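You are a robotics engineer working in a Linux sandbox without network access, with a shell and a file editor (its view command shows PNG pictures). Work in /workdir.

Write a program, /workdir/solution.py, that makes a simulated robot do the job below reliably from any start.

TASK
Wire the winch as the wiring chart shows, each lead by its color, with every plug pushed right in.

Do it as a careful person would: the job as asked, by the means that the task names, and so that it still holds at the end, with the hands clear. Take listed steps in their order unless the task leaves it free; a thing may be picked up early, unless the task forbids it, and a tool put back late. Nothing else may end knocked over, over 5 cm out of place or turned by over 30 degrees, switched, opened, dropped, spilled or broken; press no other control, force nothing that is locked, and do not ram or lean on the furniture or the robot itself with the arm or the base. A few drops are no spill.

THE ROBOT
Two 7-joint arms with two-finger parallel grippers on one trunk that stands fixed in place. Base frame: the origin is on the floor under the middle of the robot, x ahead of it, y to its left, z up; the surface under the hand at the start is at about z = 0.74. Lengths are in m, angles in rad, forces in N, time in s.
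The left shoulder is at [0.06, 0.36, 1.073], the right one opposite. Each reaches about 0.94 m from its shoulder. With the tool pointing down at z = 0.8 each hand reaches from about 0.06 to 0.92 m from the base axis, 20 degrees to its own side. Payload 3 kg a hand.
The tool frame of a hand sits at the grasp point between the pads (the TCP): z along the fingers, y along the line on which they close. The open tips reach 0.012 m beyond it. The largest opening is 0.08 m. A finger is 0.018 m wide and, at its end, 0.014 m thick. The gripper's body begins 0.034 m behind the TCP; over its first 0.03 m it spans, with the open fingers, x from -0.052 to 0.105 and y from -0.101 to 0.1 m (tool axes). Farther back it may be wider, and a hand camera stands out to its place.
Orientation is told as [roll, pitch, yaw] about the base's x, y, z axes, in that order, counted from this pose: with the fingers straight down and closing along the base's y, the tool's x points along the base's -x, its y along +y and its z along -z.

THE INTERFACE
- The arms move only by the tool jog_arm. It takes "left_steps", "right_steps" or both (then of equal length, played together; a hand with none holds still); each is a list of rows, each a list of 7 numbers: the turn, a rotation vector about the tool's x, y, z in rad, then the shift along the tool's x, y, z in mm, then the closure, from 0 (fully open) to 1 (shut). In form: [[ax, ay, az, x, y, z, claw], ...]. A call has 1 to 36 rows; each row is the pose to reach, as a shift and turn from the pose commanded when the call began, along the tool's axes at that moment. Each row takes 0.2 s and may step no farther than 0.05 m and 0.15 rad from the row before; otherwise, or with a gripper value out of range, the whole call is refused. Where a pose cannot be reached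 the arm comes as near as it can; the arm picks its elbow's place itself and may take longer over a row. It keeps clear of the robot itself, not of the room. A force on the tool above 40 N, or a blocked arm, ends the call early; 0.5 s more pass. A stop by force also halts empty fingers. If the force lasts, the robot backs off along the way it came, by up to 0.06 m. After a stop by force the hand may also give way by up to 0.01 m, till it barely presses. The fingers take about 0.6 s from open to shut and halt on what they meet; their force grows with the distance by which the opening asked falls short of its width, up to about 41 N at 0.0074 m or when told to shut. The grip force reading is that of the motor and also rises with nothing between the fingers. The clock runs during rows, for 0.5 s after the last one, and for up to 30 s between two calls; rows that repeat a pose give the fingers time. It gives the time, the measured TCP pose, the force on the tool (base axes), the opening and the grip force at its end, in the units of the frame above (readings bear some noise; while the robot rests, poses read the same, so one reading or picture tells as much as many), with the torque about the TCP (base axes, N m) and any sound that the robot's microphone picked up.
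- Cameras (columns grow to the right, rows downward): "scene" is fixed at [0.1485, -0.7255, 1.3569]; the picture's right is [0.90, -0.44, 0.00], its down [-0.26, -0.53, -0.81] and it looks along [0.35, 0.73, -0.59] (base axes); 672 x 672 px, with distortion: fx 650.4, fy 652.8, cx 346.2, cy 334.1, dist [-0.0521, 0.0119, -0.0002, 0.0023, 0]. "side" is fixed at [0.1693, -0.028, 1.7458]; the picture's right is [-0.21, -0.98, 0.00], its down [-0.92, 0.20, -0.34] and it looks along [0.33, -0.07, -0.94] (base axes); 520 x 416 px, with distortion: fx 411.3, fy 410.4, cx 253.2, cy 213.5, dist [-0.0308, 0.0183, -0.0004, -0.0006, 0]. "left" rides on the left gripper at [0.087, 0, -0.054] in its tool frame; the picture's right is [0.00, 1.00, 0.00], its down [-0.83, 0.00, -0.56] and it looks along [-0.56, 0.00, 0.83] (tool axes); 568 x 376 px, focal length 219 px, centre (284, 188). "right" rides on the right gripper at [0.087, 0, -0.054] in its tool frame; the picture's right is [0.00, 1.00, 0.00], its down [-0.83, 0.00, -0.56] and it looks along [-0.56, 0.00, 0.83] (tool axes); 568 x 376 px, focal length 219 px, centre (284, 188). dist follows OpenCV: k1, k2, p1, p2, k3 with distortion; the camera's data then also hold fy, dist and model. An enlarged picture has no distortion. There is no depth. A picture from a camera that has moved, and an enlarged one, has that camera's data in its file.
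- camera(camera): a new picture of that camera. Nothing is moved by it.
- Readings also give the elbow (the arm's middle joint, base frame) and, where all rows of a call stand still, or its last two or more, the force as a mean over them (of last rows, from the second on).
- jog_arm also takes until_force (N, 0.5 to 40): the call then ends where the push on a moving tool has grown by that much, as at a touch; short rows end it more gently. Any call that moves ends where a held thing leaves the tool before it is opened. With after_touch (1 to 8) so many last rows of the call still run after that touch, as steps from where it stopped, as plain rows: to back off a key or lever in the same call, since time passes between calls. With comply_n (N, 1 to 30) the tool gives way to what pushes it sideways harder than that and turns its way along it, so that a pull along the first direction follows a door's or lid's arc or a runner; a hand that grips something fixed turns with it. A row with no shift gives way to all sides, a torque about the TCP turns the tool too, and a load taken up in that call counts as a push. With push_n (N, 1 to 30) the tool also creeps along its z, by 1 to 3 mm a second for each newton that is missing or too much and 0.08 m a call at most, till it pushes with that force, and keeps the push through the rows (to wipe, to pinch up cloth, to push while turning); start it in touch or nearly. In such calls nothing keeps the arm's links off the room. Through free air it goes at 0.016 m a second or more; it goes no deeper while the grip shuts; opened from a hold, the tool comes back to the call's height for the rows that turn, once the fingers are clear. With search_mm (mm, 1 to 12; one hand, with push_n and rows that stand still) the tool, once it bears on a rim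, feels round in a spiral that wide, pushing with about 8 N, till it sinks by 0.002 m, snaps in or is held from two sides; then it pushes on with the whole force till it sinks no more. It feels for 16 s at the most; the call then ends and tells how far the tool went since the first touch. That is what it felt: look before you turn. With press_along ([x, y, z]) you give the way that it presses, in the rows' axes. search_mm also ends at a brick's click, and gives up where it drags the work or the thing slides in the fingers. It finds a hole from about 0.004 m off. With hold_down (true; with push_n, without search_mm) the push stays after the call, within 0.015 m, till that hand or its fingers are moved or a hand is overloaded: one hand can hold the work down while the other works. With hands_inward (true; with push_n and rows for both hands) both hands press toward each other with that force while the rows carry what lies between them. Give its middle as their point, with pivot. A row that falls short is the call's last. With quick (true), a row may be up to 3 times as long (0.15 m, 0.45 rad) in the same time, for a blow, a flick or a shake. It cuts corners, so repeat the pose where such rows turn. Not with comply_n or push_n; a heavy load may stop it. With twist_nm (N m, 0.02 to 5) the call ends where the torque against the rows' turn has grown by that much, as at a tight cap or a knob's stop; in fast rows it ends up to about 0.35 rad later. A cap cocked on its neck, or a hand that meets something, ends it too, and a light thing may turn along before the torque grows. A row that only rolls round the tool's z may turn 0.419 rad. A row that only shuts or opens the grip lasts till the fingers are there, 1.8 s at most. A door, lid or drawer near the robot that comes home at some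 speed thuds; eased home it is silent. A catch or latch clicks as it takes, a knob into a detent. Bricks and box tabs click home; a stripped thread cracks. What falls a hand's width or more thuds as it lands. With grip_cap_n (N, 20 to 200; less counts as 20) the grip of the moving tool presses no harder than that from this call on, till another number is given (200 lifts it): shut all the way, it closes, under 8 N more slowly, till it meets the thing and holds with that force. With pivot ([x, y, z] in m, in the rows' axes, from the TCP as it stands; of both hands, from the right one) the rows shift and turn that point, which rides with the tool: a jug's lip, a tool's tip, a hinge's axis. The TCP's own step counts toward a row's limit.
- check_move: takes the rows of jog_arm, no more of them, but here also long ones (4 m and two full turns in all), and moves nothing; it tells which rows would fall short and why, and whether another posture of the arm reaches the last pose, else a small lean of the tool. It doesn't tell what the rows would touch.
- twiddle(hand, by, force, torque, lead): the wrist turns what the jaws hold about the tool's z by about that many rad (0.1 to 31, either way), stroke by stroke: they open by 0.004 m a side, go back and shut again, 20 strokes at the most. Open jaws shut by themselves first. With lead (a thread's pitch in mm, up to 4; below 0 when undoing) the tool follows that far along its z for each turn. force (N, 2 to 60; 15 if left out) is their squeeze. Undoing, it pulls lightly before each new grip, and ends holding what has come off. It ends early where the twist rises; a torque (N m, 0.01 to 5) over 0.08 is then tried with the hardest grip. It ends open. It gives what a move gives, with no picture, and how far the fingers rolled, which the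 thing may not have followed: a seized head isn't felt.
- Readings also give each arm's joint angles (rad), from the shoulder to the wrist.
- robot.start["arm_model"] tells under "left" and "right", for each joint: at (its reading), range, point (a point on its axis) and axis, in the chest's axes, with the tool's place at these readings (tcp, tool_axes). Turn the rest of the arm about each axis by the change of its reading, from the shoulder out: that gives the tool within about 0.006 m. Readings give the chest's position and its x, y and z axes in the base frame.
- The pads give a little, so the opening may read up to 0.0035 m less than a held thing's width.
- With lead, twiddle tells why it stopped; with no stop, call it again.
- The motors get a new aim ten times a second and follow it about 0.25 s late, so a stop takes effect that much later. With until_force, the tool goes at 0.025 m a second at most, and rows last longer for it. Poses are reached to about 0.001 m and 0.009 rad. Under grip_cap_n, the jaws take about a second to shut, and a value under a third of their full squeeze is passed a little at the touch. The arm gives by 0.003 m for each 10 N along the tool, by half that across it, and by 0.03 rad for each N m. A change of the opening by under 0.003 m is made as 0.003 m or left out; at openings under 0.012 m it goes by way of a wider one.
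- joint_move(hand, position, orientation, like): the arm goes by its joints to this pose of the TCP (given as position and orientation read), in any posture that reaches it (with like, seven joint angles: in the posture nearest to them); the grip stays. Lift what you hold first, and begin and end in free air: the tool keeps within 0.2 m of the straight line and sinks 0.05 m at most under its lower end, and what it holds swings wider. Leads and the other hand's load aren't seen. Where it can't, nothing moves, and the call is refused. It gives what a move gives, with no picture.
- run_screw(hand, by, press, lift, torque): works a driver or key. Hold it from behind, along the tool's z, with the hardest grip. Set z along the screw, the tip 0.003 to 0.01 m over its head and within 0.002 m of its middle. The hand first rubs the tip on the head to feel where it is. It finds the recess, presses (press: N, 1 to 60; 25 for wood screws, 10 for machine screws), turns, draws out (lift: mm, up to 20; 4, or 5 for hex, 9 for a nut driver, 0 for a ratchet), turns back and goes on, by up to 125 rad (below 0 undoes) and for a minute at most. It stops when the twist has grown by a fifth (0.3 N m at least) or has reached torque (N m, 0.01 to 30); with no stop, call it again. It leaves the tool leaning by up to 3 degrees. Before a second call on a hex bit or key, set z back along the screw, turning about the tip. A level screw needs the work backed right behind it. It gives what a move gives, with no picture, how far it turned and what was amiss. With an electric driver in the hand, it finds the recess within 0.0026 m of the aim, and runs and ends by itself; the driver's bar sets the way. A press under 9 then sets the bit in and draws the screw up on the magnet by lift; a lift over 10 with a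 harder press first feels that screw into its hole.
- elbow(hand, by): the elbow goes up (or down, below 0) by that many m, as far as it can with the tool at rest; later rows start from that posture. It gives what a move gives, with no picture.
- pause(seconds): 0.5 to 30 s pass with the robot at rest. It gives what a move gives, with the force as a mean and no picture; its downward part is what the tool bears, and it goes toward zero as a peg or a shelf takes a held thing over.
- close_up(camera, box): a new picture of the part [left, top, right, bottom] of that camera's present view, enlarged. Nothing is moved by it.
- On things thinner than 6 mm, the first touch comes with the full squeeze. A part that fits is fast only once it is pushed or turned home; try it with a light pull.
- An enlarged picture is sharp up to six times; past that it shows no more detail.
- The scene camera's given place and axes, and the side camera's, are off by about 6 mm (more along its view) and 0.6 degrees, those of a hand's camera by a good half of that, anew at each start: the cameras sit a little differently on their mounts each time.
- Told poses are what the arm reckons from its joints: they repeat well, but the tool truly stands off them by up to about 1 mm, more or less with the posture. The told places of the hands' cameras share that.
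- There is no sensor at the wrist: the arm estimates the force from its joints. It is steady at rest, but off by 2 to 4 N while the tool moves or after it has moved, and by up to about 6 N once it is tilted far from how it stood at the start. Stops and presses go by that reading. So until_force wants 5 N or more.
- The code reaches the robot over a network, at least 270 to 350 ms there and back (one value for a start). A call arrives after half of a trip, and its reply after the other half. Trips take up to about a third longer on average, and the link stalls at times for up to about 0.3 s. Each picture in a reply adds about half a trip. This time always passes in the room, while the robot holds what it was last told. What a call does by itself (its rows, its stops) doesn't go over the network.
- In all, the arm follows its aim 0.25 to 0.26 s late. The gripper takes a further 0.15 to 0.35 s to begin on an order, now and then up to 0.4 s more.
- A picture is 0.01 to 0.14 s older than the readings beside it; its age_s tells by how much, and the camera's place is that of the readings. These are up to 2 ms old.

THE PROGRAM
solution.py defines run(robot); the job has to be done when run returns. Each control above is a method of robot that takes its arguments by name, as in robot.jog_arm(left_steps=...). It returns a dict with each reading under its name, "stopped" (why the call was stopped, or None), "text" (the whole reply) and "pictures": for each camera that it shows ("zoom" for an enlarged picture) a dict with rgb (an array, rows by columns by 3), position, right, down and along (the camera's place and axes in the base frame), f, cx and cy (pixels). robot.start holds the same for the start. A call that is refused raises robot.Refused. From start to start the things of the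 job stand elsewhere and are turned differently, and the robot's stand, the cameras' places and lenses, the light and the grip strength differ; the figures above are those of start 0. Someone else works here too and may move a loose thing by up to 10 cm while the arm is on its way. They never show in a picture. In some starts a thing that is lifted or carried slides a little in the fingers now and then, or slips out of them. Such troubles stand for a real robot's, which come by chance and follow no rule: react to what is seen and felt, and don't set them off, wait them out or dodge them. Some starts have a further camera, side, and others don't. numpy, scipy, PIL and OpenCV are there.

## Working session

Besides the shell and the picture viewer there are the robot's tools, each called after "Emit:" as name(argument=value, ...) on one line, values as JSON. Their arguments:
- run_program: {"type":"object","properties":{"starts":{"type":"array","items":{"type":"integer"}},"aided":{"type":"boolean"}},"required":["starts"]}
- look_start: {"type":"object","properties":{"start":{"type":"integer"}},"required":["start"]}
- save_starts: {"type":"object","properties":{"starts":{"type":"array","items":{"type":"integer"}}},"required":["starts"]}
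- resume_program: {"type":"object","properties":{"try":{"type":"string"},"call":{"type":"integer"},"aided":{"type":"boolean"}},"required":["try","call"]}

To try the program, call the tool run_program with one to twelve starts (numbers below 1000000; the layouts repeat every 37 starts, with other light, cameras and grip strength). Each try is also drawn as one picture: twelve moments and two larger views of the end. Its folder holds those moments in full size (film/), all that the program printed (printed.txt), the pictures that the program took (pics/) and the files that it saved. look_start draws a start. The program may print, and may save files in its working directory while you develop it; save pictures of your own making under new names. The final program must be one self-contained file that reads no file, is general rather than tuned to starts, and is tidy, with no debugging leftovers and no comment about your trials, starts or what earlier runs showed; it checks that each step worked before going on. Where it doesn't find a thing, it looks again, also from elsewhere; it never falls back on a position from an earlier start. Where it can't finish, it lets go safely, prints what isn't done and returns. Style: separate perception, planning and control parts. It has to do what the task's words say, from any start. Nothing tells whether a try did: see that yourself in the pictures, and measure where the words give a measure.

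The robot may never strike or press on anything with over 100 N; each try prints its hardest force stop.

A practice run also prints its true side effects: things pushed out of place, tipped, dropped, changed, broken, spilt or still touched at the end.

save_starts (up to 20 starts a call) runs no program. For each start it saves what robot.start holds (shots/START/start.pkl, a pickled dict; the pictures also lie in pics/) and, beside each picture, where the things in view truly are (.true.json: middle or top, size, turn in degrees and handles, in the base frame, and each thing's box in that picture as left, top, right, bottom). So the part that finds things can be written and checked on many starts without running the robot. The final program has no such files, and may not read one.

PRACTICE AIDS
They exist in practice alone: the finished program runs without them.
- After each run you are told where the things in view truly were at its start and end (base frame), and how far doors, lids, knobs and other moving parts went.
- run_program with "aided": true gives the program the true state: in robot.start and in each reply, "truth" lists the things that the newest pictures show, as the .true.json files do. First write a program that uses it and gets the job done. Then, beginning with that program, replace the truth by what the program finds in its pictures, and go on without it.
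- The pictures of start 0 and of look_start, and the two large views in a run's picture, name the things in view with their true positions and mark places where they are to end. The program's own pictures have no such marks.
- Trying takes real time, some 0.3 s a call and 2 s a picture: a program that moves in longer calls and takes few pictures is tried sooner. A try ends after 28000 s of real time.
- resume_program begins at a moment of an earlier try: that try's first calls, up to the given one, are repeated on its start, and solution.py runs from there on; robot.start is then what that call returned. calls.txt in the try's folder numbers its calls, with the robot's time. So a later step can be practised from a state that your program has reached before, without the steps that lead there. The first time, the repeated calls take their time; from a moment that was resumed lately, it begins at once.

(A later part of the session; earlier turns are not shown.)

View /workdir/v/end260782.png

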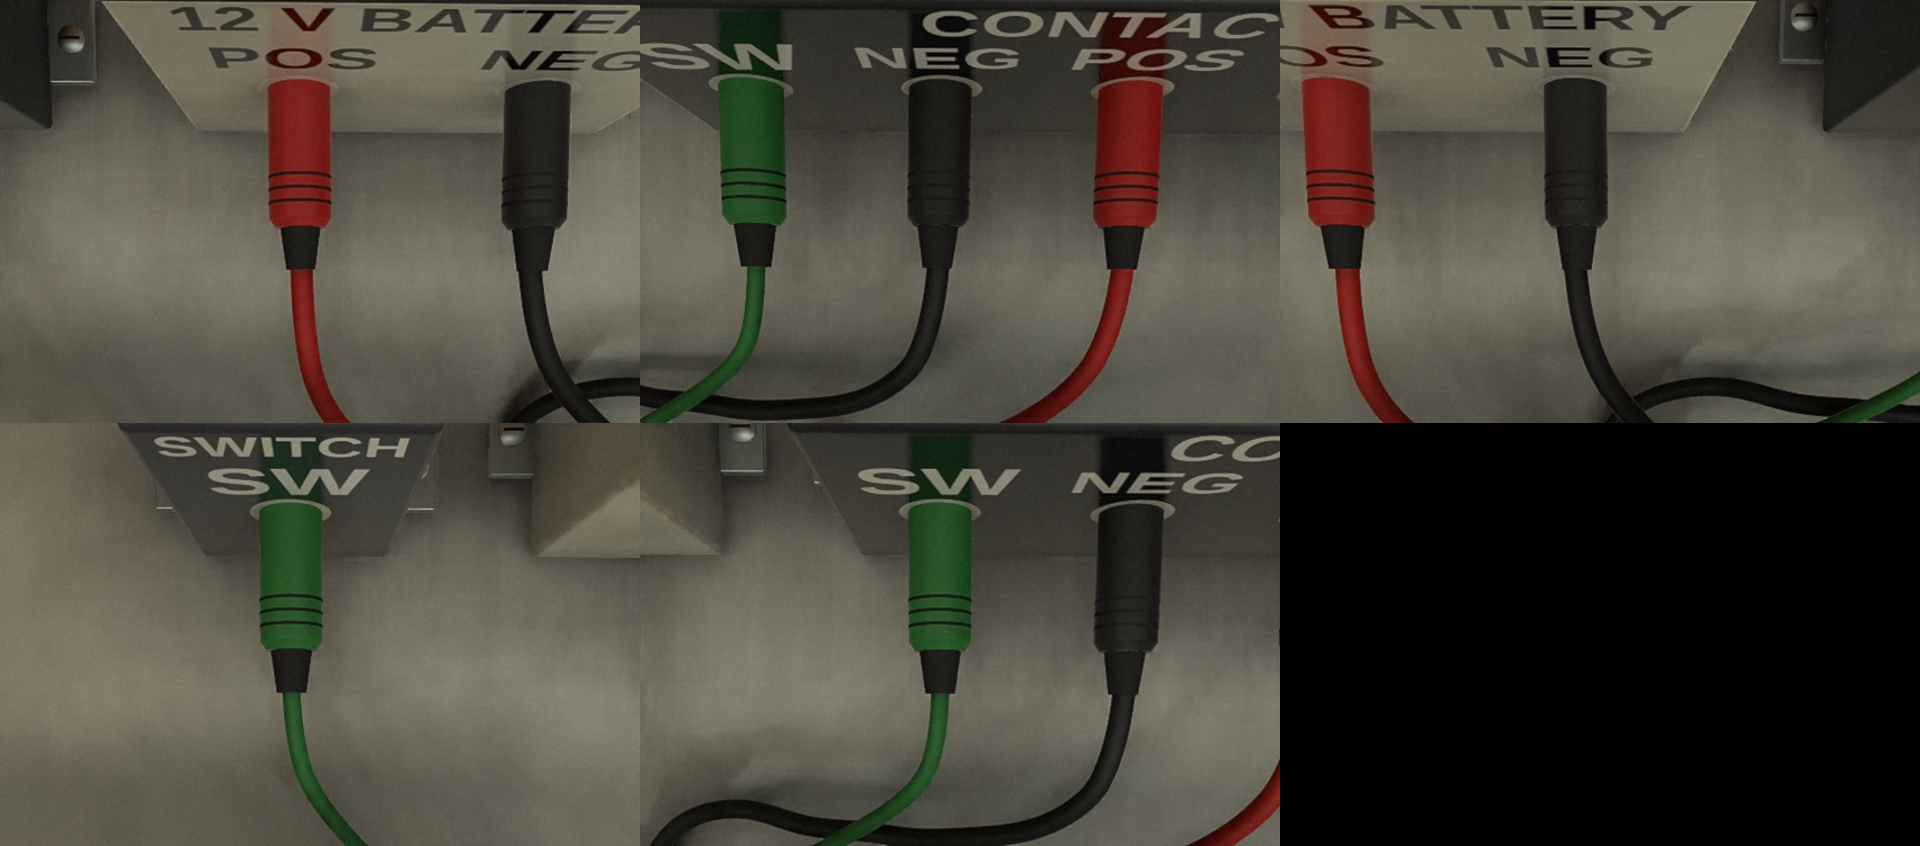

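```bash
cd /workdir && sed -n 1,470p solution.py
```

```text
"""Wire the winch: read the chart, then plug each coloured lead into its two sockets.

Three parts: perception (pictures to sockets, wiring and plugs), planning (order of the work,
grasps, postures and clearance) and control (arm moves, each followed by a check).
Lengths are in metres, angles in radians, forces in newtons.
"""
from contextlib import suppress
from dataclasses import dataclass, replace
from functools import partial
from itertools import chain, product

import cv2
import numpy as np
from scipy.optimize import least_squares
from scipy.spatial.transform import Rotation

UP = np.array([0.0, 0.0, 1.0])
TABLE_Z = 0.74
COLOURS = ("red", "yellow", "green", "blue", "black")

# A socket: its height, and the radii of its dark hole and of the pale ring round it.
SOCKET_Z = TABLE_Z + 0.042
HOLE_RADIUS, RING_RADIUS = 0.0033, 0.0082

# A plug along its axis, from its middle: end of the boot, barrel from heel to collar, tip of the pin.
BOOT, HEEL, COLLAR, TIP = -0.036, -0.026, 0.006, 0.036
BARREL_RADIUS, PIN_RADIUS = 0.0075, 0.003
LYING_Z = TABLE_Z + BARREL_RADIUS


def unit(vector):
    return vector / np.linalg.norm(vector, axis=-1, keepdims=True)


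def direction(heading, pitch=0.0):
    return np.array([np.cos(heading) * np.cos(pitch), np.sin(heading) * np.cos(pitch), np.sin(pitch)])


def wrap(angle):
    return (angle + np.pi) % (2 * np.pi) - np.pi


def around(point, *half_sizes):
    """The corners of a box round a point."""
    return point + np.stack(np.meshgrid(*[(-half, half) for half in half_sizes]), axis=-1).reshape(-1, 3)


def box_points(*spans):
    ticks = [np.linspace(low, high, int((high - low) / 0.008) + 2) for low, high in spans]
    return np.stack(np.meshgrid(*ticks), axis=-1).reshape(-1, 3)


HAND_POINTS = np.vstack([box_points((-0.022, 0.022), (-0.101, 0.101), (-0.06, -0.035)),
                         box_points((-0.032, 0.032), (-0.101, 0.101), (-0.10, -0.06)),
                         box_points((-0.052, -0.029), (-0.03, 0.03), (-0.082, -0.046)),
                         box_points((0.077, 0.105), (-0.018, 0.018), (-0.08, -0.047))])


def finger_points(opening):
    """Points that fill each of the two fingers, in the tool's axes."""
    finger = np.vstack([box_points((-0.009, 0.009), (0, 0.014), (-0.008, 0.012)),
                        box_points((-0.01, 0.01), (0.004, 0.026), (-0.034, -0.02))]) + [0, opening / 2, 0]
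    return finger, finger * [1, -1, 1]


@dataclass
class Plug:
    colour: str
    centre: np.ndarray
    heading: float
    pitch: float = 0.0
    score: float = 0.0

    @property
    def axis(self):
        return direction(self.heading, self.pitch)

    def at(self, distance):
        return self.centre + np.multiply.outer(distance, self.axis)


class Row:
    """The sockets from left to right, and their frame: depth into the devices, along to the left, height."""

    def __init__(self, sockets, heading):
        self.heading = heading
        self.inward = direction(heading)
        self.left = np.cross(UP, self.inward)
        self.sockets = sockets[np.argsort(-sockets @ self.left)]
        self.origin = sockets.mean(axis=0) * [1, 1, 0]
        self.places = self.along(self.sockets)

    def depth(self, points):
        return (points - self.origin) @ self.inward

    def along(self, points):
        return (points - self.origin) @ self.left

    def point(self, depth, along, height):
        return self.origin + depth * self.inward + along * self.left + height * UP


# ---------------------------------------------------------------------------------------------
# Perception
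# ---------------------------------------------------------------------------------------------

HUES = {"red": 1, "yellow": 47, "green": 130, "blue": 222}


class View:
    """A picture from a hand's camera, with the pose of the camera and of the hand."""

    def __init__(self, picture, hand, tool, opening):
        self.hand, self.tool, self.opening = hand, tool, opening
        self.rgb = np.asarray(picture["rgb"], np.float32)
        self.focal, self.middle = picture["f"], np.array([picture["cx"], picture["cy"]])
        self.told_position = np.array(picture["position"])
        self.told_axes = np.array([picture["right"], picture["down"], picture["along"]]).T
        self.remount(np.zeros(6))

    def remount(self, error):
        """Corrects the camera's pose by a shift and a turn along its own axes."""
        self.position = self.told_position + self.told_axes @ error[:3]
        self.axes = self.told_axes @ Rotation.from_rotvec(error[3:]).as_matrix()

    def project(self, points):
        seen = (points - self.position) @ self.axes
        return self.middle + self.focal * seen[..., :2] / np.maximum(seen[..., 2:], 1e-3)

    def at_height(self, pixel, height):
        ray = self.axes @ np.append((pixel - self.middle) / self.focal, 1.0)
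        return self.position + ray * (height - self.position[2]) / ray[2]

    def sample(self, image, points):
        """The image's values where the points (rows x columns x 3) show; NaN outside of it."""
        pixels = (self.project(points) - 0.5).astype(np.float32)
        return cv2.remap(image, pixels, None, cv2.INTER_LINEAR,
                         borderMode=cv2.BORDER_CONSTANT, borderValue=(np.nan,) * 4)


def lattice(middle, row_step, column_step, rows, columns):
    return (middle + np.arange(-rows, rows + 1)[:, None, None] * row_step
            + np.arange(-columns, columns + 1)[None, :, None] * column_step)


def peaks(score, least, apart):
    return np.argwhere((score >= least) & (score == cv2.dilate(score, np.ones((apart, apart)))))


def spot_score(grey, radius):
    """Correlation with a dark spot of this radius (pixels) on a pale ground, as a socket shows it."""
    outer = radius * RING_RADIUS / HOLE_RADIUS
    span = np.arange(-np.ceil(outer), np.ceil(outer) + 1)
    distance = np.hypot(*np.meshgrid(span, span))
    weight = (distance <= outer) / np.sum(distance <= outer)
    shape = np.clip((distance / radius - 1) / 0.6, -0.5, 0.5)
    shape -= np.sum(shape * weight)
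    shape /= np.sqrt(np.sum(shape ** 2 * weight))
    unseen = cv2.filter2D(np.isnan(grey).astype(np.float32), -1, weight) > 1e-4
    grey = np.nan_to_num(grey)
    variance = cv2.filter2D(grey ** 2, -1, weight) - cv2.filter2D(grey, -1, weight) ** 2
    score = cv2.filter2D(grey, -1, shape * weight) / np.sqrt(np.abs(variance) + 64)
    return np.where(unseen, np.float32(0), score)


def socket_candidates(view):
    """Places where the view shows a socket's ring, taken to be at the sockets' height."""
    grey, step = view.rgb.mean(axis=2), 0.001
    for ahead in np.arange(0.45, 1.0, 0.03):
        face = lattice(np.array([ahead, view.position[1], SOCKET_Z]), step * UP, np.array([0, step, 0]), 35, 500)
        for cell in peaks(spot_score(view.sample(grey, face), HOLE_RADIUS / step), 0.8, 9):
            place = view.at_height(view.project(face[tuple(cell)]), SOCKET_Z)
            if abs(place[0] - ahead) < 0.02:
                yield place


def spaced(places, apart):
    """The places, less those that lie close to an earlier one."""
    kept = []
    for place in places:
        if all(np.linalg.norm(place - other) > apart for other in kept):
            kept.append(place)
    return np.reshape(kept, (-1, 3))


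def in_line(places):
    """The most of these places that lie apart from one another on a straight line."""
    lines = [spaced(places[np.abs((places - first) @ np.cross(unit(second - first), UP)) < 0.015], 0.028)
             for first in places for second in places[places[:, 1] > first[1] + 0.15]]
    return max(lines, key=len, default=[])


def rough_rows(views):
    """The ways to take the views as showing all sockets in a straight row, the likeliest first.

    The two cameras are not calibrated yet, so their finds are shifted to agree on a socket that both see.
    """
    left, right = (spaced([place for view in views if view.hand == hand for place in socket_candidates(view)], 0.012)
                   for hand in ("left", "right"))
    offsets = np.vstack([*(place - right for place in left), np.zeros(3)])
    offsets = offsets[np.linalg.norm(offsets, axis=1) < 0.06]
    support = np.sum(np.linalg.norm(offsets[:, None] - offsets, axis=2) < 0.008, axis=1)
    lines = [in_line(np.vstack([left - offset / 2, right + offset / 2]))
             for offset in spaced(offsets[np.argsort(np.linalg.norm(offsets, axis=1) / 0.015 - support)], 0.015)]
    return [Row(line, -np.arctan(np.polyfit(line[:, 1], line[:, 0], 1)[0]))
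            for line in lines if len(line) == 2 * len(COLOURS)]


def hole_pixels(view, row):
    """Where the view shows sockets' holes, on or near the devices' face."""
    step = 0.0004
    ends = row.sockets[[0, -1]]
    face = lattice(ends.mean(axis=0), step * UP, step * row.left, 120, 120 + int(np.ptp(row.places) / 2 / step))
    score = spot_score(view.sample(view.rgb.mean(axis=2), face), HOLE_RADIUS / step)
    holes = []
    for i, j in peaks(score[1:-1, 1:-1], 0.8, 9) + 1:
        up, left = ((a - c) / (2 * (a - 2 * b + c) - 1e-9)
                    for a, b, c in (score[i - 1:i + 2, j], score[i, j - 1:j + 2]))
        holes.append(face[i, j] + step * (up * UP + left * row.left))
    return view.project(np.reshape(holes, (-1, 3)))


def pair_holes(view, row, reach, tolerance):
    """The view's holes with their sockets. The row is first slid, within reach, to where it fits them best."""
    pixels, shifts = hole_pixels(view, row), box_points(*[(-reach, reach)] * 3)
    misses = (np.linalg.norm(view.project(row.sockets + shifts[:, None])[:, None] - pixels[:, None], axis=3)
              * np.linalg.norm(row.sockets - view.position, axis=1) / view.focal)
    costs = np.minimum(misses.min(axis=2), tolerance).sum(axis=1) + 0.1 * np.linalg.norm(shifts, axis=1)
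    return [(view, miss.argmin(), pixel) for pixel, miss in zip(pixels, misses[costs.argmin()])
            if miss.min() < tolerance]


def adjust_row(views, row):
    """Fits the sockets' places and the mounting errors of both cameras to all views at once.

    Gives None unless several views agree with the fit on every socket.
    """
    def remount(mounts):
        for view in views:
            view.remount(mounts[:6] if view.hand == "left" else mounts[6:])

    def misfit(values):
        heading, sockets = values[12], values[13:].reshape(-1, 3)
        remount(values[:12])
        misses = [(view.project(sockets[index]) - pixel) / view.focal
                  * np.linalg.norm(sockets[index] - view.position) for view, index, pixel in sightings]
        off_line = (sockets - sockets.mean(axis=0)) @ np.array([direction(heading), UP]).T
        return np.r_[np.ravel(misses) / 0.0005, off_line.ravel() / 0.0003, values[:12] / spread,
                     (sockets - row.sockets).ravel() / 0.02]

    errors, spread = np.zeros(12), np.tile([0.003] * 3 + [0.006] * 3, 2)
    for reach, tolerance in ((0.04, 0.012), (0, 0.005)):
        remount(errors)
        sightings = [sighting for view in views for sighting in pair_holes(view, row, reach, tolerance)]
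        fit = least_squares(misfit, np.r_[errors, row.heading, row.sockets.ravel()], loss="soft_l1", x_scale=0.001).x
        errors, row = fit[:12], Row(fit[13:].reshape(-1, 3), fit[12])
    if np.bincount([index for _, index, _ in sightings], minlength=len(row.sockets)).min() < 3:
        return None
    return row, {"left": errors[:6], "right": errors[6:]}


def colour_name(rgb):
    """The name of a colour that is given as a share of white."""
    hue, saturation, value = cv2.cvtColor(np.float32(rgb).reshape(1, 1, 3), cv2.COLOR_RGB2HSV)[0, 0]
    if saturation * value < 0.15:
        return "black"
    return min(HUES, key=lambda name: abs(wrap(np.radians(hue - HUES[name]))))


def read_chart(view, row):
    """The colour that the chart gives each socket, or None. Its terminal dots are spaced like the sockets."""
    shares = (row.places - row.places[0]) / (row.places[-1] - row.places[0])
    lines = []
    for radius in (3, 4, 5.5, 7.5):
        score = spot_score(view.rgb.min(axis=2), radius)
        near = cv2.dilate(score, np.ones((3, 3)))
        dots = peaks(score, 0.65, 7)
        for first in dots:
            drop, width = (dots - first).T
            for last in dots[(width > 25 * radius) & (np.abs(drop) < 0.1 * width)]:
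                line = np.rint(first + shares[:, None] * (last - first)).astype(int)
                lines.append((near[tuple(line.T)].min(), int(2 * radius), line))
    for score, margin, line in sorted(lines, key=lambda entry: -entry[0]):
        if score < 0.55:
            break
        names = []
        for i, j in line:
            ink, paper = (cv2.getRectSubPix(view.rgb, (size, size), (float(j), float(i))).reshape(-1, 3)
                          for size in (3, 2 * margin + 1))
            names.append(colour_name(np.median(ink, axis=0) / np.percentile(paper, 70, axis=0)))
        if all(names.count(colour) == 2 for colour in COLOURS):
            return names
    return None


def ramp(values, zero, one):
    return np.clip((values - zero) / (one - zero), 0, 1)


def balanced(view):
    """The picture as a share of the table's colour, which is the commonest pale colour in it."""
    pixels = view.rgb[::4, ::4].reshape(-1, 3)
    low, high = pixels.min(axis=1), pixels.max(axis=1)
    pale = pixels[(low >= min(0.6, np.median(low / (high + 1))) * high) & (high >= np.median(high))]
    return (view.rgb + 2) / np.median(pale, axis=0)


def colour_map(rgb, colour):
    """How well each pixel of a balanced picture matches a lead's colour, from 0 to 1."""
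    hue, saturation, value = cv2.split(cv2.cvtColor(rgb, cv2.COLOR_RGB2HSV))
    if colour == "black":
        return ramp(value, 0.62, 0.42) * ramp(saturation, 0.35, 0.2)
    return ramp(saturation, 0.18, 0.4) * ramp(np.abs((hue - HUES[colour] + 180) % 360 - 180), 25, 12)


def flank(places, radii):
    """Points on a plug: place along the axis, offset across it, bulge toward the camera, and the edge's normal."""
    return [(place, radius, 0, 0, 1) for place, radius in np.broadcast(places, radii)]


def rim(place, radius, degrees, outward=1):
    """Points as those of a flank, on a circle round the axis at these angles from the camera's side of it."""
    return [(place, radius * np.sin(angle), radius * np.cos(angle), outward, 0) for angle in np.radians(degrees)]


def both_sides(points):
    return np.vstack([points, np.multiply(points, [1, -1, 1, 1, -1])])


FLAT = TIP - 0.0006     # the flat end of the pin, inside of its chamfer
BOOT_FLANK = flank(np.linspace(BOOT + 0.001, HEEL - 0.003, 4), np.linspace(0.0035, 0.0043, 4))
OUTLINE = both_sides(flank(np.linspace(HEEL + 0.004, COLLAR - 0.002, 8), BARREL_RADIUS) + BOOT_FLANK
                     + flank((TIP - 0.012, TIP - 0.003), PIN_RADIUS) + rim(FLAT, 0.0017, (15, 45))
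                     + rim(COLLAR, BARREL_RADIUS, (32, 42, 53)) + rim(COLLAR, 0.001, (90,))
                     + rim(HEEL, 0.0055, (170, 147, 115), -1) + [(HEEL + 0.0012, 0.0065, 0, -0.62, 0.78)])
EDGES = both_sides(flank(np.linspace(COLLAR + 0.012, TIP - 0.003, 6), PIN_RADIUS) + rim(COLLAR, PIN_RADIUS, (10, 25))
                   + rim(FLAT, 0.0017, (130, 150, 170)) + [(FLAT - 0.0008, 0.0023, 0, 0.7, 0.7)]
                   + rim(COLLAR, BARREL_RADIUS, (8, 20, 32, 44, 56, 68, 115, 130, 145))
                   + flank(np.linspace(0.001, COLLAR - 0.001, 4), BARREL_RADIUS)
                   + rim(HEEL, 0.0055, (15, 40, 60)) + BOOT_FLANK + rim(BOOT, 0.0033, (40, 60)))


class Matcher:
    """Fits and judges plugs of one colour in one view."""

    def __init__(self, view, colour):
        rgb = balanced(view)
        self.view, self.share = view, colour_map(rgb, colour)
        self.ink, self.shades = 1 - rgb.min(axis=2), np.log(view.rgb + 15)
        self.evidence = self.ink + np.ptp(rgb, axis=2) / 2

    def contrast(self, image, model, step, centres, axes, silhouette=False):
        """The image's values inside less those outside of a model's points, for many poses at once."""
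        place, offset, bulge, forward, sideways = model.T[..., None]
        rays, axes = (centres - self.view.position)[:, None], axes[:, None]
        side = unit(np.cross(rays, axes))
        near = np.cross(side, axes) * (np.sign(np.sum(rays * axes, axis=2, keepdims=True) + place) if silhouette else 1)
        points = centres[:, None] + place * axes + offset * side + bulge * near
        normals = step * (forward * axes + sideways * side)
        return np.nan_to_num(self.view.sample(image, points - normals) - self.view.sample(image, points + normals))

    def crispness(self, image, step, centres, axes):
        """From 0 to 1, how clearly the edges of plugs in these poses show."""
        contrast = np.linalg.norm(self.contrast(image, EDGES, step, centres, axes), axis=-1)
        return np.mean(contrast / (contrast + 0.15), axis=1)

    def evolve(self, guess, shifts, turns, ratings, count, pivot=0.0):
        """The plug near the guess that is rated best; found by an evolution strategy, with a round for each rating.

        shifts (along, across, toward the camera) and turns (heading, pitch; about the pivot, a place on the axis)
        tell how far off the guess may be.
        """
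        start = guess.at(pivot)
        frame = np.diag(shifts) @ [guess.axis, direction(guess.heading + np.pi / 2), unit(self.view.position - start)]
        random, mean, spread = np.random.default_rng(0), np.zeros(5), np.eye(5)
        for rating in ratings:
            trials = random.multivariate_normal(mean, spread, count)
            angles = [guess.heading, guess.pitch] + trials[:, 3:] * turns
            axes = direction(*angles.T).T
            centres = start + trials[:, :3] @ frame - pivot * axes
            sunk = LYING_Z - 0.002 - centres[:, 2] - np.minimum(HEEL * axes[:, 2], COLLAR * axes[:, 2])
            scores = rating(centres, axes) - 20 * np.maximum(0, sunk)
            order = np.argsort(0.001 * np.sum(trials ** 2, axis=1) - scores)
            best = trials[order[:count // 8]]
            mean, spread = best.mean(axis=0), (best - mean).T @ (best - mean) / len(best)
        return Plug(guess.colour, centres[order[0]], *wrap(angles[order[0]]), scores[order[0]])

    def fit(self, guess, shifts, turns, rounds=10, up_to=np.inf):
        """The plug near the guess whose outline, behind up_to, stands out best from a pale ground."""
        def rating(centres, axes):
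            return np.mean([self.contrast(self.evidence, OUTLINE[OUTLINE[:, 0] < up_to], step, centres, axes, True)
                            for step in (0.0003, 0.0009, 0.002)], axis=(0, 2))

        return self.evolve(guess, shifts, turns, [rating] * rounds, 16 * rounds)

    def sharpen(self, rough):
        """Finds a plug's distance and pitch as well, from its fine edges, by trying several of each."""
        scale, ratings = self.view.focal / np.linalg.norm(rough.centre - self.view.position), []
        for step in (0.0012, 0.0006, 0.0003):
            ratings += 4 * [partial(self.crispness, cv2.GaussianBlur(self.shades, None, scale * step / 2), step)]
        pixel, fits = self.view.project(rough.at(FLAT)), []
        for rise, pitch in product((-0.004, 0.004), np.linspace(-0.25, 0.5, 6)):
            tip = self.view.at_height(pixel, rough.at(-0.012)[2] + rise + 0.047 * np.sin(pitch))
            guess = replace(rough, centre=tip - FLAT * direction(rough.heading, pitch), pitch=pitch)
            fits.append(self.evolve(guess, (0.0012, 0.0012, 0.004), (0.035, 0.06), ratings, 240, FLAT))
        return max(fits, key=lambda plug: plug.score)

    def slide(self, guess, places, *spreads, **options):
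        """The best of the fits that begin at these places along the guess's axis."""
        return max((self.fit(replace(guess, centre=centre), *spreads, **options) for centre in guess.at(places)),
                   key=lambda plug: plug.score)

    def strips(self, image, plug, start, end, offsets=(0,)):
        """The image's means on lines along the plug, at these offsets from its axis."""
        side = unit(np.cross(plug.centre - self.view.position, plug.axis))
        lines = plug.at(np.linspace(start, end, 12)) + np.multiply.outer(offsets, side)[:, None]
        return np.nan_to_num(self.view.sample(image, lines)).mean(axis=1)

    def filling(self, plug):
        """How much of the barrel has the colour, over its whole width."""
        return self.strips(self.share, plug, HEEL + 0.005, COLLAR - 0.002, (-0.005, 0, 0.005)).min()

    def pointing(self, plug):
        """By how much the boot is darker than the pin; below zero for a plug that is turned round."""
        return (self.strips(self.ink, plug, BOOT, HEEL - 0.002)
                - self.strips(self.ink, plug, COLLAR + 0.003, COLLAR + 0.016))[0]

    def likeness(self, plug):
        """From 0 to 1, how sure it is that a loose plug lies there."""
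        beside = self.strips(self.share, plug, HEEL, COLLAR, (-0.0105, 0.0105)).mean()
        ahead = self.strips(self.share, plug, COLLAR + 0.004, TIP, (-0.005, 0, 0.005)).mean()
        crispness = self.crispness(self.shades, 0.0012, plug.centre[None], plug.axis[None])[0]
        return (ramp(self.filling(plug), 0.25, 0.8) * ramp(self.pointing(plug), 0.05, 0.45) * ramp(crispness, 0.4, 0.65)
                * ramp(beside, 0.7, 0.2) * ramp(ahead, 0.7, 0.2) * ramp(plug.score, 0.04, 0.14))


def barrel_stencil(angle, step):
    """A filter that answers 1 to a barrel lying at this angle to the rows of a top view."""
    cells = lattice(np.zeros(3), step * direction(-angle), step * direction(np.pi / 2 - angle), 18, 18)
    beyond = np.abs(cells[..., :2]) - [(COLLAR - HEEL) / 2, BARREL_RADIUS]
    inside = beyond.max(axis=2) < -0.0015
    beside = (np.abs(beyond.max(axis=2) - 0.004) < 0.002) & (beyond[..., 1] > -0.003)
    return np.float32(inside / inside.sum() - 0.8 * beside / beside.sum())


@dataclass
class Sight:
    """What a view shows on the table: loose plugs, and for each colour the points that it covers."""
    plugs: list
    cover: dict


def scan_table(view, row, seated):
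    """Finds the loose plugs and the cables in a view from above of the table in front of the devices."""
    rgb, step, middle = balanced(view), 0.0015, (HEEL + COLLAR) / 2
    fingers = [view.tool.position + points @ view.tool.axes.T for points in finger_points(view.opening)]
    for points in fingers + [around(plug.at(middle), 0.02, 0.009, 0.009) for plug in seated]:
        cv2.fillConvexPoly(rgb, cv2.convexHull(np.int32(view.project(points))), (1, 1, 1))
    table = lattice(row.point(-0.17, row.along(view.position), LYING_Z), step * row.inward, step * row.left, 113, 240)
    top = np.nan_to_num(view.sample(rgb, table), nan=1.0)
    shares = {colour: colour_map(top, colour) for colour in COLOURS}
    angles = np.arange(18) * np.pi / 18
    stencils = [barrel_stencil(angle, step) for angle in angles]
    found, plugs = [], []
    for colour, share in shares.items():
        matcher = Matcher(view, colour)
        answers = np.array([cv2.filter2D(share, -1, stencil, borderType=cv2.BORDER_CONSTANT) for stencil in stencils])
        best = cv2.GaussianBlur(answers.max(axis=0), (3, 3), 0)
        for i, j in sorted(peaks(best, 0.55, 13), key=lambda cell: -best[tuple(cell)])[:6]:
            for heading in row.heading + angles[answers[:, i, j].argmax()] + np.array([0, np.pi]):
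```

```bash
cd /workdir && sed -n 470,930p solution.py
```

```text
            for heading in row.heading + angles[answers[:, i, j].argmax()] + np.array([0, np.pi]):
                guess = Plug(colour, table[i, j] - middle * direction(heading), heading)
                plug = matcher.fit(guess, (0.002, 0.001, 0), (0.1, 0), rounds=5)
                found.append(replace(plug, score=matcher.likeness(plug)))
    for plug in sorted(found, key=lambda plug: -plug.score):
        if (plug.score > 0.22 and sum(other.colour == plug.colour for other in plugs + seated) < 2
                and all(np.linalg.norm(plug.at(middle) - other.at(middle)) > 0.012 for other in plugs)):
            plugs.append(plug)
    for plug in plugs:      # every boot is black, whatever the lead's colour
        shares["black"][np.linalg.norm(table - plug.at((BOOT + HEEL) / 2), axis=2) < 0.009] = 0
    return Sight(plugs, {colour: table[::2, ::2][share[::2, ::2] > 0.7] for colour, share in shares.items()})


def measure_plug(view, expected):
    """A loose plug's exact pose from a close view, or None if it is not near its expected place."""
    matcher = Matcher(view, expected.colour)
    turned = replace(expected, centre=expected.at(HEEL + COLLAR), heading=expected.heading + np.pi)
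    guesses = [matcher.slide(guess, (-0.008, 0, 0.008), (0.003, 0.003, 0.005), (0.1, 0.05))
               for guess in (expected, turned)]
    plug = max(map(matcher.sharpen, [expected] + guesses), key=lambda plug: plug.score)
    if plug.score < 0.53 or matcher.filling(plug) < 0.2:
        return None
    if plug.at(HEEL / 2)[2] < LYING_Z + 0.005 and abs(plug.pitch) < 0.08:
        return replace(plug, centre=view.at_height(view.project(plug.centre), LYING_Z), pitch=0.0)
    return plug


def measure_held(view, expected):
    """The pose of the plug in the fingers, or None if it is not seen near the expected one."""
    matcher = Matcher(view, expected.colour)
    plug = matcher.sharpen(matcher.slide(expected, (-0.008, 0, 0.008), (0.003, 0.0007, 0.003), (0.015, 0.12)))
    return plug if plug.score > 0.58 else None


def seating_gap(view, seated):
    """How far a socket's plug stands out from its seated place, or None if there is none of its colour."""
    matcher = Matcher(view, seated.colour)
    plug = matcher.slide(seated, -0.006 * np.arange(5), (0.002, 0.0007, 0.0005), (0.02, 0.02),
                         rounds=8, up_to=COLLAR + 0.003)
    return (seated.centre - plug.centre) @ seated.axis if matcher.filling(plug) > 0.5 and plug.score > 0.16 else None


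# ---------------------------------------------------------------------------------------------
# Planning
# ---------------------------------------------------------------------------------------------

FINGERS_DOWN = np.diag([-1.0, 1.0, -1.0])
FULL_OPENING = 0.08
LEAN = 0.5                  # lean of the fingers at which the camera clears the devices' tops
HOLD_BACK = 0.016           # the TCP lies this far behind a held plug's middle
PADS_AHEAD = 0.004          # and the pads meet the plug this far ahead of the TCP
FEEL = 0.002                # the fingers feel for the table this far under a grasp's height
TOUCH_TRAVEL = 0.004        # and where they will meet it, this much farther, so that the touch stops them
HOVER = 0.09                # height over a plug from which it is measured
DEVICES_TOP = TABLE_Z + 0.115
LYING_DEPTH = -0.13         # where plugs are laid down, in front of the devices
DRAG_Z = TABLE_Z + 0.075    # carried at this height, a plug draws the rest of its lead over the table
HANG_Z = TABLE_Z + 0.45     # carried at this height, the lead hangs clear of the others
TRAIL = 0.13                # how far a lead's free plug trails to the right of the other
SPLAY = 0.6                 # and how far its springy cable turns it outward

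# Choices for a grasp, with their costs: (lean, camera ahead), and the TCP's place behind the plug's middle.
STANCES = {(LEAN, True): 0, (0.65, True): 1, (0.8, True): 2.5, (0.0, True): 1, (0.0, False): 1.5}
HOLDS = {HOLD_BACK: 0, 0.021: 0.7, 0.012: 0.7, 0.004: 1, 0.05: 4, 0.065: 5}
REGRASP_COST = 5


def attitude(heading, lean, camera_ahead=True):
    """Tool axes with the fingers leaning toward the heading, and the camera ahead of or behind them."""
    axes = Rotation.from_euler("xyz", [0, -lean, heading]).as_matrix() @ FINGERS_DOWN
    return axes * [-1, -1, 1] if camera_ahead else axes


@dataclass
class Pose:
    position: np.ndarray
    axes: np.ndarray

    def shifted(self, shift):
        return Pose(self.position + shift, self.axes)

    def at_height(self, height):
        return self.shifted((height - self.position[2]) * UP)

    def turn_to(self, goal):
        return Rotation.from_matrix(self.axes.T @ goal.axes).as_rotvec()

    def path_to(self, goal, longest_step, longest_turn):
        """Evenly spaced poses on the straight way to the goal, the goal included."""
        shift, turn = goal.position - self.position, self.turn_to(goal)
        count = int(max(np.linalg.norm(shift) / longest_step, np.linalg.norm(turn) / longest_turn)) + 1
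        return [Pose(self.position + share * shift, self.axes @ Rotation.from_rotvec(share * turn).as_matrix())
                for share in np.arange(1, count + 1) / count]


@dataclass
class Grip:
    """How a hand holds a level plug: the fingers' lean, and the TCP's place behind its middle and over its axis."""
    lean: float
    back: float
    above: float
    camera_ahead: bool = True

    @staticmethod
    def from_table(lean=LEAN, back=HOLD_BACK, camera_ahead=True):
        """The grip that results with the fingertips down on the table."""
        return Grip(lean, back, 0.012 * np.cos(lean) + 0.009 * np.sin(lean) - BARREL_RADIUS, camera_ahead)

    @property
    def on_cable(self):
        return -self.back < BOOT

    @property
    def suits_socket(self):
        """Whether the plug can be pushed home with fingers and camera clear of the devices."""
        camera_z = SOCKET_Z + self.above + 0.077 * np.sin(self.lean) + 0.047 * np.cos(self.lean)
        return self.camera_ahead and camera_z > DEVICES_TOP + 0.004 and self.lean < 0.95 and 0.0095 < self.back < 0.027

    def pose(self, centre, heading):
        return Pose(centre - self.back * direction(heading) + self.above * UP,
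                    attitude(heading, self.lean, self.camera_ahead))

    def corrected(self, tcp, plug):
        """The true grip, given where the TCP is and where the plug is seen."""
        offset, over = plug.centre - tcp, direction(plug.heading, plug.pitch + np.pi / 2)
        return replace(self, lean=self.lean - plug.pitch, back=offset @ plug.axis, above=-offset @ over)


class Kinematics:
    """One arm's geometry, to choose postures with the elbow swung out and the wrist far from straight."""

    def __init__(self, start, hand):
        model, chest = start["arm_model"][hand], np.array(start["chest position"])
        self.side = 1 if hand == "left" else -1
        self.readings, self.limits = np.array(model["at"]), np.array(model["range"])
        self.pivots, self.hinges = np.array(model["point"]) + chest, unit(np.array(model["axis"]))
        self.tool = Pose(np.array(model["tcp"]) + chest, np.array(model["tool_axes"]).T)
        self.known = {}

    def forward(self, joints):
        """The tool's pose, and a point on and the direction of each joint's axis."""
        turns = Rotation.from_rotvec(self.hinges * (joints - self.readings)[:, None]).as_matrix()
        axes, shift, pivots, hinges = np.eye(3), np.zeros(3), [], []
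        for pivot, hinge, turn in zip(self.pivots, self.hinges, turns):
            pivots.append(axes @ pivot + shift)
            hinges.append(axes @ hinge)
            shift, axes = shift + axes @ (pivot - turn @ pivot), axes @ turn
        return Pose(axes @ self.tool.position + shift, axes @ self.tool.axes), np.array(pivots), np.array(hinges)

    def solve(self, goal, swing, joints):
        """Joint angles for the goal with the elbow swung outward by this angle, or None."""
        for _ in range(40):
            tool, pivots, hinges = self.forward(joints)
            line = unit(pivots[4] - pivots[0])
            up = unit(UP - line[2] * line)
            out = self.side * np.cross(up, line)
            high, wide = (pivots[3] - pivots[0]) @ up, (pivots[3] - pivots[0]) @ out
            error = np.r_[goal.position - tool.position,
                          0.3 * Rotation.from_matrix(goal.axes @ tool.axes.T).as_rotvec(),
                          0.1 * (swing - np.arctan2(wide, high))]
            if np.linalg.norm(error) < 3e-4:
                return joints
            swings = np.cross(hinges[:3], pivots[3] - pivots[:3]) @ (high * out - wide * up) / (high ** 2 + wide ** 2)
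            jacobian = np.vstack([np.cross(hinges, tool.position - pivots).T, 0.3 * hinges.T,
                                  np.r_[0.1 * swings, np.zeros(4)]])
            step = jacobian.T @ np.linalg.solve(jacobian @ jacobian.T + 1e-4 * np.eye(7), error)
            joints = np.clip(joints + step * min(1, 0.4 / np.abs(step).max()), *self.limits.T)
        return None

    def posture(self, goal):
        """The most comfortable joint angles for about this goal, or None if it is out of reach."""
        key = tuple(np.rint(np.r_[goal.position / 0.01, goal.axes.ravel() / 0.05]))
            self.known[key] = self.search(goal)

    def search(self, goal):
        offset = goal.position - self.pivots[0]
        bearing = np.arctan2(-self.side * offset[1], offset[0])
        guess = min((np.array([bearing - 0.9, 0.9, 0.9, 2.0, -1.7, 0.6, roll]) for roll in np.linspace(-3.4, 1.8, 9)),
                    key=lambda joints: np.linalg.norm(self.forward(joints)[0].axes - goal.axes))
        best, least = None, np.inf
        for swing in (1.0, 0.7, 1.3):
            joints = self.solve(goal, swing, guess)
            if joints is None:
                continue
            room = np.minimum(joints - self.limits[:, 0], self.limits[:, 1] - joints)
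            strain = (10 * np.sum(np.maximum(0, 0.35 - room) ** 2) + 0.3 * (swing - 1.0) ** 2
                      + 4 * max(0, 0.6 - joints[5]) ** 2 + 4 * max(0, 0.7 - joints[1]) ** 2)
            if room.min() > 0.04 and joints[3] > 0.75 and strain < least:
                best, least = joints, strain
            if least < 0.03:
                break
        return best

    def reaches(self, *poses):
        return all(self.posture(pose) is not None for pose in poses)


def clearance(pose, opening, row, plugs):
    """The least gap between the hand, as it comes down and closes, and the devices, the chart or these plugs."""
    fingers = [finger for width in np.arange(opening, BARREL_RADIUS, -0.03) for finger in finger_points(width)]
    points = pose.position + np.vstack([HAND_POINTS, *fingers]) @ pose.axes.T
    depth = row.depth(points)
    gap = min(np.maximum(-depth, points[:, 2] - DEVICES_TOP).min(), 0.09 - depth.max())
    for plug in plugs:
        nearest = plug.at(np.clip((points - plug.centre) @ plug.axis, BOOT, TIP))
        radius = np.where((nearest - plug.centre) @ plug.axis > COLLAR, PIN_RADIUS, BARREL_RADIUS)
        offsets = np.maximum(points - nearest, [-np.inf, -np.inf, 0])
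        gap = min(gap, (np.linalg.norm(offsets, axis=1) - radius).min())
    return gap


@dataclass
class Grasp:
    pose: Pose
    heading: float
    opening: float
    grip: Grip
    cost: float
    sink: float = FEEL      # how far under the pose the hand is sent

    def descent(self):
        """The poses on the way down, closer together where the fingers may touch."""
        heights = np.r_[np.linspace(0.046, 0.01, 10), np.linspace(0.006, -self.sink, 5 + int(self.sink / 0.0015))]
        return [self.pose.shifted(height * UP) for height in heights]


def grasps(plug):
    """All ways to take a plug, by its barrel or its cable. Fingers that meet it askew turn it and shove it on."""
    for (lean, camera_ahead), back, skew, slack in product(STANCES, HOLDS, np.linspace(-1, 1, 9), (0.008, 0.004)):
        grip, heading, spot = Grip.from_table(lean, back, camera_ahead), plug.heading + skew, plug.at(PADS_AHEAD - back)
        rise = spot[2] - LYING_Z
        pose = grip.pose(spot - min(0, rise) * UP + (back - PADS_AHEAD) * direction(heading), heading)
        grip = Grip(lean - plug.pitch, back + 0.013 * abs(skew), grip.above - np.clip(rise, 0, FEEL), camera_ahead)
        opening = min(FULL_OPENING, 2 * (BARREL_RADIUS / np.cos(skew) + 0.012 * abs(np.tan(skew)) + slack))
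        cost = (STANCES[lean, camera_ahead] + HOLDS[back] + 2 * abs(skew) + 5 * skew ** 2 + 200 * (0.008 - slack)
                + 18 * max(0, min(plug.pitch, LEAN - grip.lean)))
        yield Grasp(pose, heading, opening, grip, cost, FEEL if rise > FEEL else FEEL + TOUCH_TRAVEL)


def caught(points, grasp, plug, reach):
    """How many of these points beside a plug the fingers close on, within reach ahead of and behind the pads."""
    offsets = points - grasp.pose.position
    return np.sum((np.abs(offsets @ direction(grasp.heading) - PADS_AHEAD) < reach)
                  & (np.abs(offsets @ grasp.pose.axes[:, 1]) < grasp.opening / 2 + 0.014)
                  & (np.abs((points - plug.centre) @ direction(plug.heading + np.pi / 2)) > BARREL_RADIUS + 0.004))


def hindrance(grasp, plug, row, sight, seated, wary):
    """The cost of what lies in a grasp's way: endless for devices, plugs and, if wary, cables that are wired."""
    beside = [row.along(other.centre) - row.along(grasp.pose.position) for other in seated]
    if grasp.grip.on_cable and seated and min(beside) < 0.04 and max(beside) > -0.04:
        return np.inf   # the fingers could not tell this cable from one that is wired
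    wired = {other.colour for other in seated} - {plug.colour}
    if wary and any(caught(sight.cover[colour], grasp, plug, 0.018) > 2 for colour in wired):
        return np.inf   # a finger would hook into its loop
    gap = clearance(grasp.pose, grasp.opening, row, [other for other in sight.plugs if other is not plug] + seated)
    cables = sum(caught(points, grasp, plug, 0.012) for points in sight.cover.values())
    return 600 * max(0, 0.006 - gap) + 0.3 * cables if gap > 0.001 else np.inf


def left_to_right(plugs, place=-0.1):
    """A lead's loose plugs in their order as seen from its bend, going by a place on the cables behind them."""
    left = np.cross(UP, sum(plug.axis for plug in plugs))
    return sorted(plugs, key=lambda plug: -plug.at(place) @ left)


def crossed(plugs):
    """Whether the cables of a lead's loose plugs cross behind them."""
    return left_to_right(plugs)[0] is not left_to_right(plugs, 0.0)[0]


def strays(plugs, row, edge):
    """The colours of those plugs that, or whose cables, lie left of this place along the row."""
    return [plug.colour for plug in plugs if row.along(plug.at(np.array([0, -0.12]))).max() > edge]


def survey_place(row, depth, along, height):
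    """A place to look from in the row's frame, drawn toward the robot's middle but kept clear of its trunk."""
    point = row.point(depth, along - 0.6 * row.origin[1], height)
    return point + max(0.0, 0.45 - point[0]) * row.inward


def entry_pose(row, index, grip, gap):
    """The hand's pose with the held plug in line with a socket, and its tip this far in front of it."""
    return grip.pose(row.sockets[index] - (TIP + gap) * row.inward, row.heading)


def work_order(wiring):
    """The colours with their two sockets, in an order that keeps the table to the right of the work free.

    Leads go in from left to right, and the first plug of each leaves the second lying to its right.
    Where that is among finished leads, the first plug takes the lead's right-hand socket.
    """
    pairs = {colour: [index for index, name in enumerate(wiring) if name == colour] for colour in COLOURS}
    order, last_used = {}, -1
    for colour, (left, right) in sorted(pairs.items(), key=lambda item: item[1][1]):
        order[colour] = (left, right) if left > last_used else (right, left)
        last_used = right
    return order


def parking_places(order, places, row):
    """New places, left of the devices, for the leads that lie where others are to be wired before them."""
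    in_the_way, right_end = set(), np.inf
    for colour, sockets in order.items():
        if places.get(colour, -np.inf) > right_end - 0.03:
            in_the_way.add(colour)
        right_end = row.places[max(sockets)]
    spots = row.places[0] + np.linspace(0.24, 0.125, len(in_the_way))
    return dict(zip(sorted(in_the_way, key=lambda colour: -places[colour]), spots))


def waiting_place(row):
    """Where a lead that is fetched back waits its turn, right of the devices."""
    return row.places[-1] - 0.13


@dataclass
class Errand:
    """Where a plug is wanted: in a socket if there is one, and else on the table at a place along the row."""
    place: float
    socket: int = None
    hanging: bool = False     # the lead has to be lifted high, over others or to unwind
    tethered: bool = False    # the lead's other plug is in already
    overshoot: float = 0.0    # going this far beyond the place draws the free plug up close


@dataclass
class Transfer:
    """One hand's move with a plug. It ends in front of a socket, or over the spot where the plug is laid down."""
    hand: str
    plug: Plug
    grasp: Grasp
    way: list
    spot: Pose
    to_socket: bool
    cost: float


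def route(hand, kinematics, row, plug, grasp, errand):
    """The transfer with this hand and grasp that does the errand, or gets as far as it can; or None."""
    def pose(along, height=DRAG_Z, splay=SPLAY * errand.tethered):
        return grasp.grip.pose(row.point(LYING_DEPTH, along, height), row.heading - splay)

    def way_to(end):
        if errand.hanging:
            return [pose(start, HANG_Z), pose(end, HANG_Z), pose(end)]
        return [pose(end + errand.overshoot)] * bool(errand.overshoot) + [pose(end)]

    start = row.along(plug.centre)
    if not kinematics.reaches(grasp.pose, grasp.pose.shifted(HOVER * UP)):
        return None
    for end in np.linspace(errand.place, start, 2 + int(abs(start - errand.place) / 0.025)):
        if kinematics.reaches(pose(end, LYING_Z), *way_to(end)[::-1]):
            break
    else:
        return None
    if abs(kinematics.posture(grasp.pose)[6] - kinematics.posture(pose(end))[6]) > 3.8:
        return None     # the wrist would go the long way round and wind up the lead
    if errand.socket is not None and grasp.grip.suits_socket:
        before, home = (entry_pose(row, errand.socket, grasp.grip, gap) for gap in (0.035, -0.04))
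        way = way_to(errand.place) * errand.hanging + [pose(row.places[errand.socket], splay=0), before]
        if kinematics.reaches(home, *way):
            return Transfer(hand, plug, grasp, way, pose(end), True, 0)
    return Transfer(hand, plug, grasp, way_to(end), pose(end), False,
                    REGRASP_COST * (errand.socket is not None) + 20 * abs(end - errand.place))


def plan_transfer(arms, row, plugs, sight, seated, errand, failures):
    """The cheapest transfer of one of these plugs, of which the first is preferred; None if there is none.

    After failures the costs are shaken up, so that another grasp gets its turn; after many, it is less wary.
    """
    options = [(grasp.cost + 6 * ((rank + failures // 3) % len(plugs)) + 2 * failures * chance, plug, grasp)
               for rank, plug in enumerate(plugs)
               for grasp, chance in zip(grasps(plug), iter(np.random.default_rng(failures).random, None))]
    best, least = None, np.inf
    for cost, plug, grasp in sorted(options, key=lambda option: option[0]):
        cost += hindrance(grasp, plug, row, sight, seated, failures < 7) if cost < least else np.inf
        for hand, kinematics in arms.items():
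            crossing = max(0, -kinematics.side * (plug.centre[1] + row.point(0, errand.place, 0)[1]))
            transfer = cost + crossing < least and route(hand, kinematics, row, plug, grasp, errand)
            if transfer and cost + crossing + transfer.cost < least:
                best, least = transfer, cost + crossing + transfer.cost
    return best


# ---------------------------------------------------------------------------------------------
# Control
# ---------------------------------------------------------------------------------------------

OVERVIEW_Z = TABLE_Z + 0.23
RELEASE_OPENING = 0.028     # wide enough to let go, narrow enough to pass between seated plugs
TOUCH_FORCE = 6
PUSH_FORCE = 30
OVERTRAVEL = 0.014          # how far a push is commanded beyond home, as the arm gives under it
HOME = 0.0025               # a plug is home with its collar no farther than this from the socket
ATTEMPTS = 11
MOST_SNAGS = 5


class Mishap(Exception):
    """A step did not work out."""


class Refusal(Mishap):
    """A move could not be made, and nothing has moved."""


class Snag(Mishap):
    """A move through free air was stopped by a force."""


class Arm:
    """One arm with its gripper and camera. Rows count from the commanded pose, so that is kept as the aim."""

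    def __init__(self, robot, hand):
        self.robot, self.hand, self.reply = robot, hand, robot.start
        self.kinematics = Kinematics(robot.start, hand)
        self.aim, self.closure, self.mount = self.pose, 0.0, np.zeros(6)
        self.touchdown = None     # the hand's last pose down on the table
        self.first_view = View(robot.start["pictures"][hand], hand, self.pose, self.opening)

    @property
    def pose(self):
        turn = Rotation.from_euler("xyz", self.reply[f"{self.hand}_orientation"])
        return Pose(np.array(self.reply[f"{self.hand}_position"]), turn.as_matrix() @ FINGERS_DOWN)

    @property
    def opening(self):
        return self.reply[f"{self.hand}_width"]

    def call(self, control, **arguments):
        try:
            return control(**arguments)
        except self.robot.Refused as refusal:
            raise Refusal(f"a call was refused: {refusal}") from refusal

    def jog(self, *goals, opening=None, step=0.04, rest=0, **guard):
        """Straight moves through the goals. With a guard it tells whether the call was stopped early."""
        if opening is not None:
            self.closure = float(np.clip(1 - opening / FULL_OPENING, 0, 1))
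        poses = [self.aim]
        for goal in goals or [self.aim]:
            poses += poses[-1].path_to(goal, step, 0.12)
        rows = [[*self.aim.turn_to(pose).tolist(),
                 *(1000 * (pose.position - self.aim.position) @ self.aim.axes).tolist(), self.closure]
                for pose in poses[1:] + poses[-1:] * rest]
        self.reply = self.call(self.robot.jog_arm, **{f"{self.hand}_steps": rows}, **guard)
        stopped = self.reply["stopped"]
        self.aim = self.pose if stopped or "push_n" in guard else poses[-1]
        if self.pose.position[2] < LYING_Z + 0.025:
            self.touchdown = self.pose
        if not guard and (goals or stopped):
            self.check_arrival()
        return bool(stopped)

    def check_arrival(self):
        stopped = self.reply["stopped"]
```

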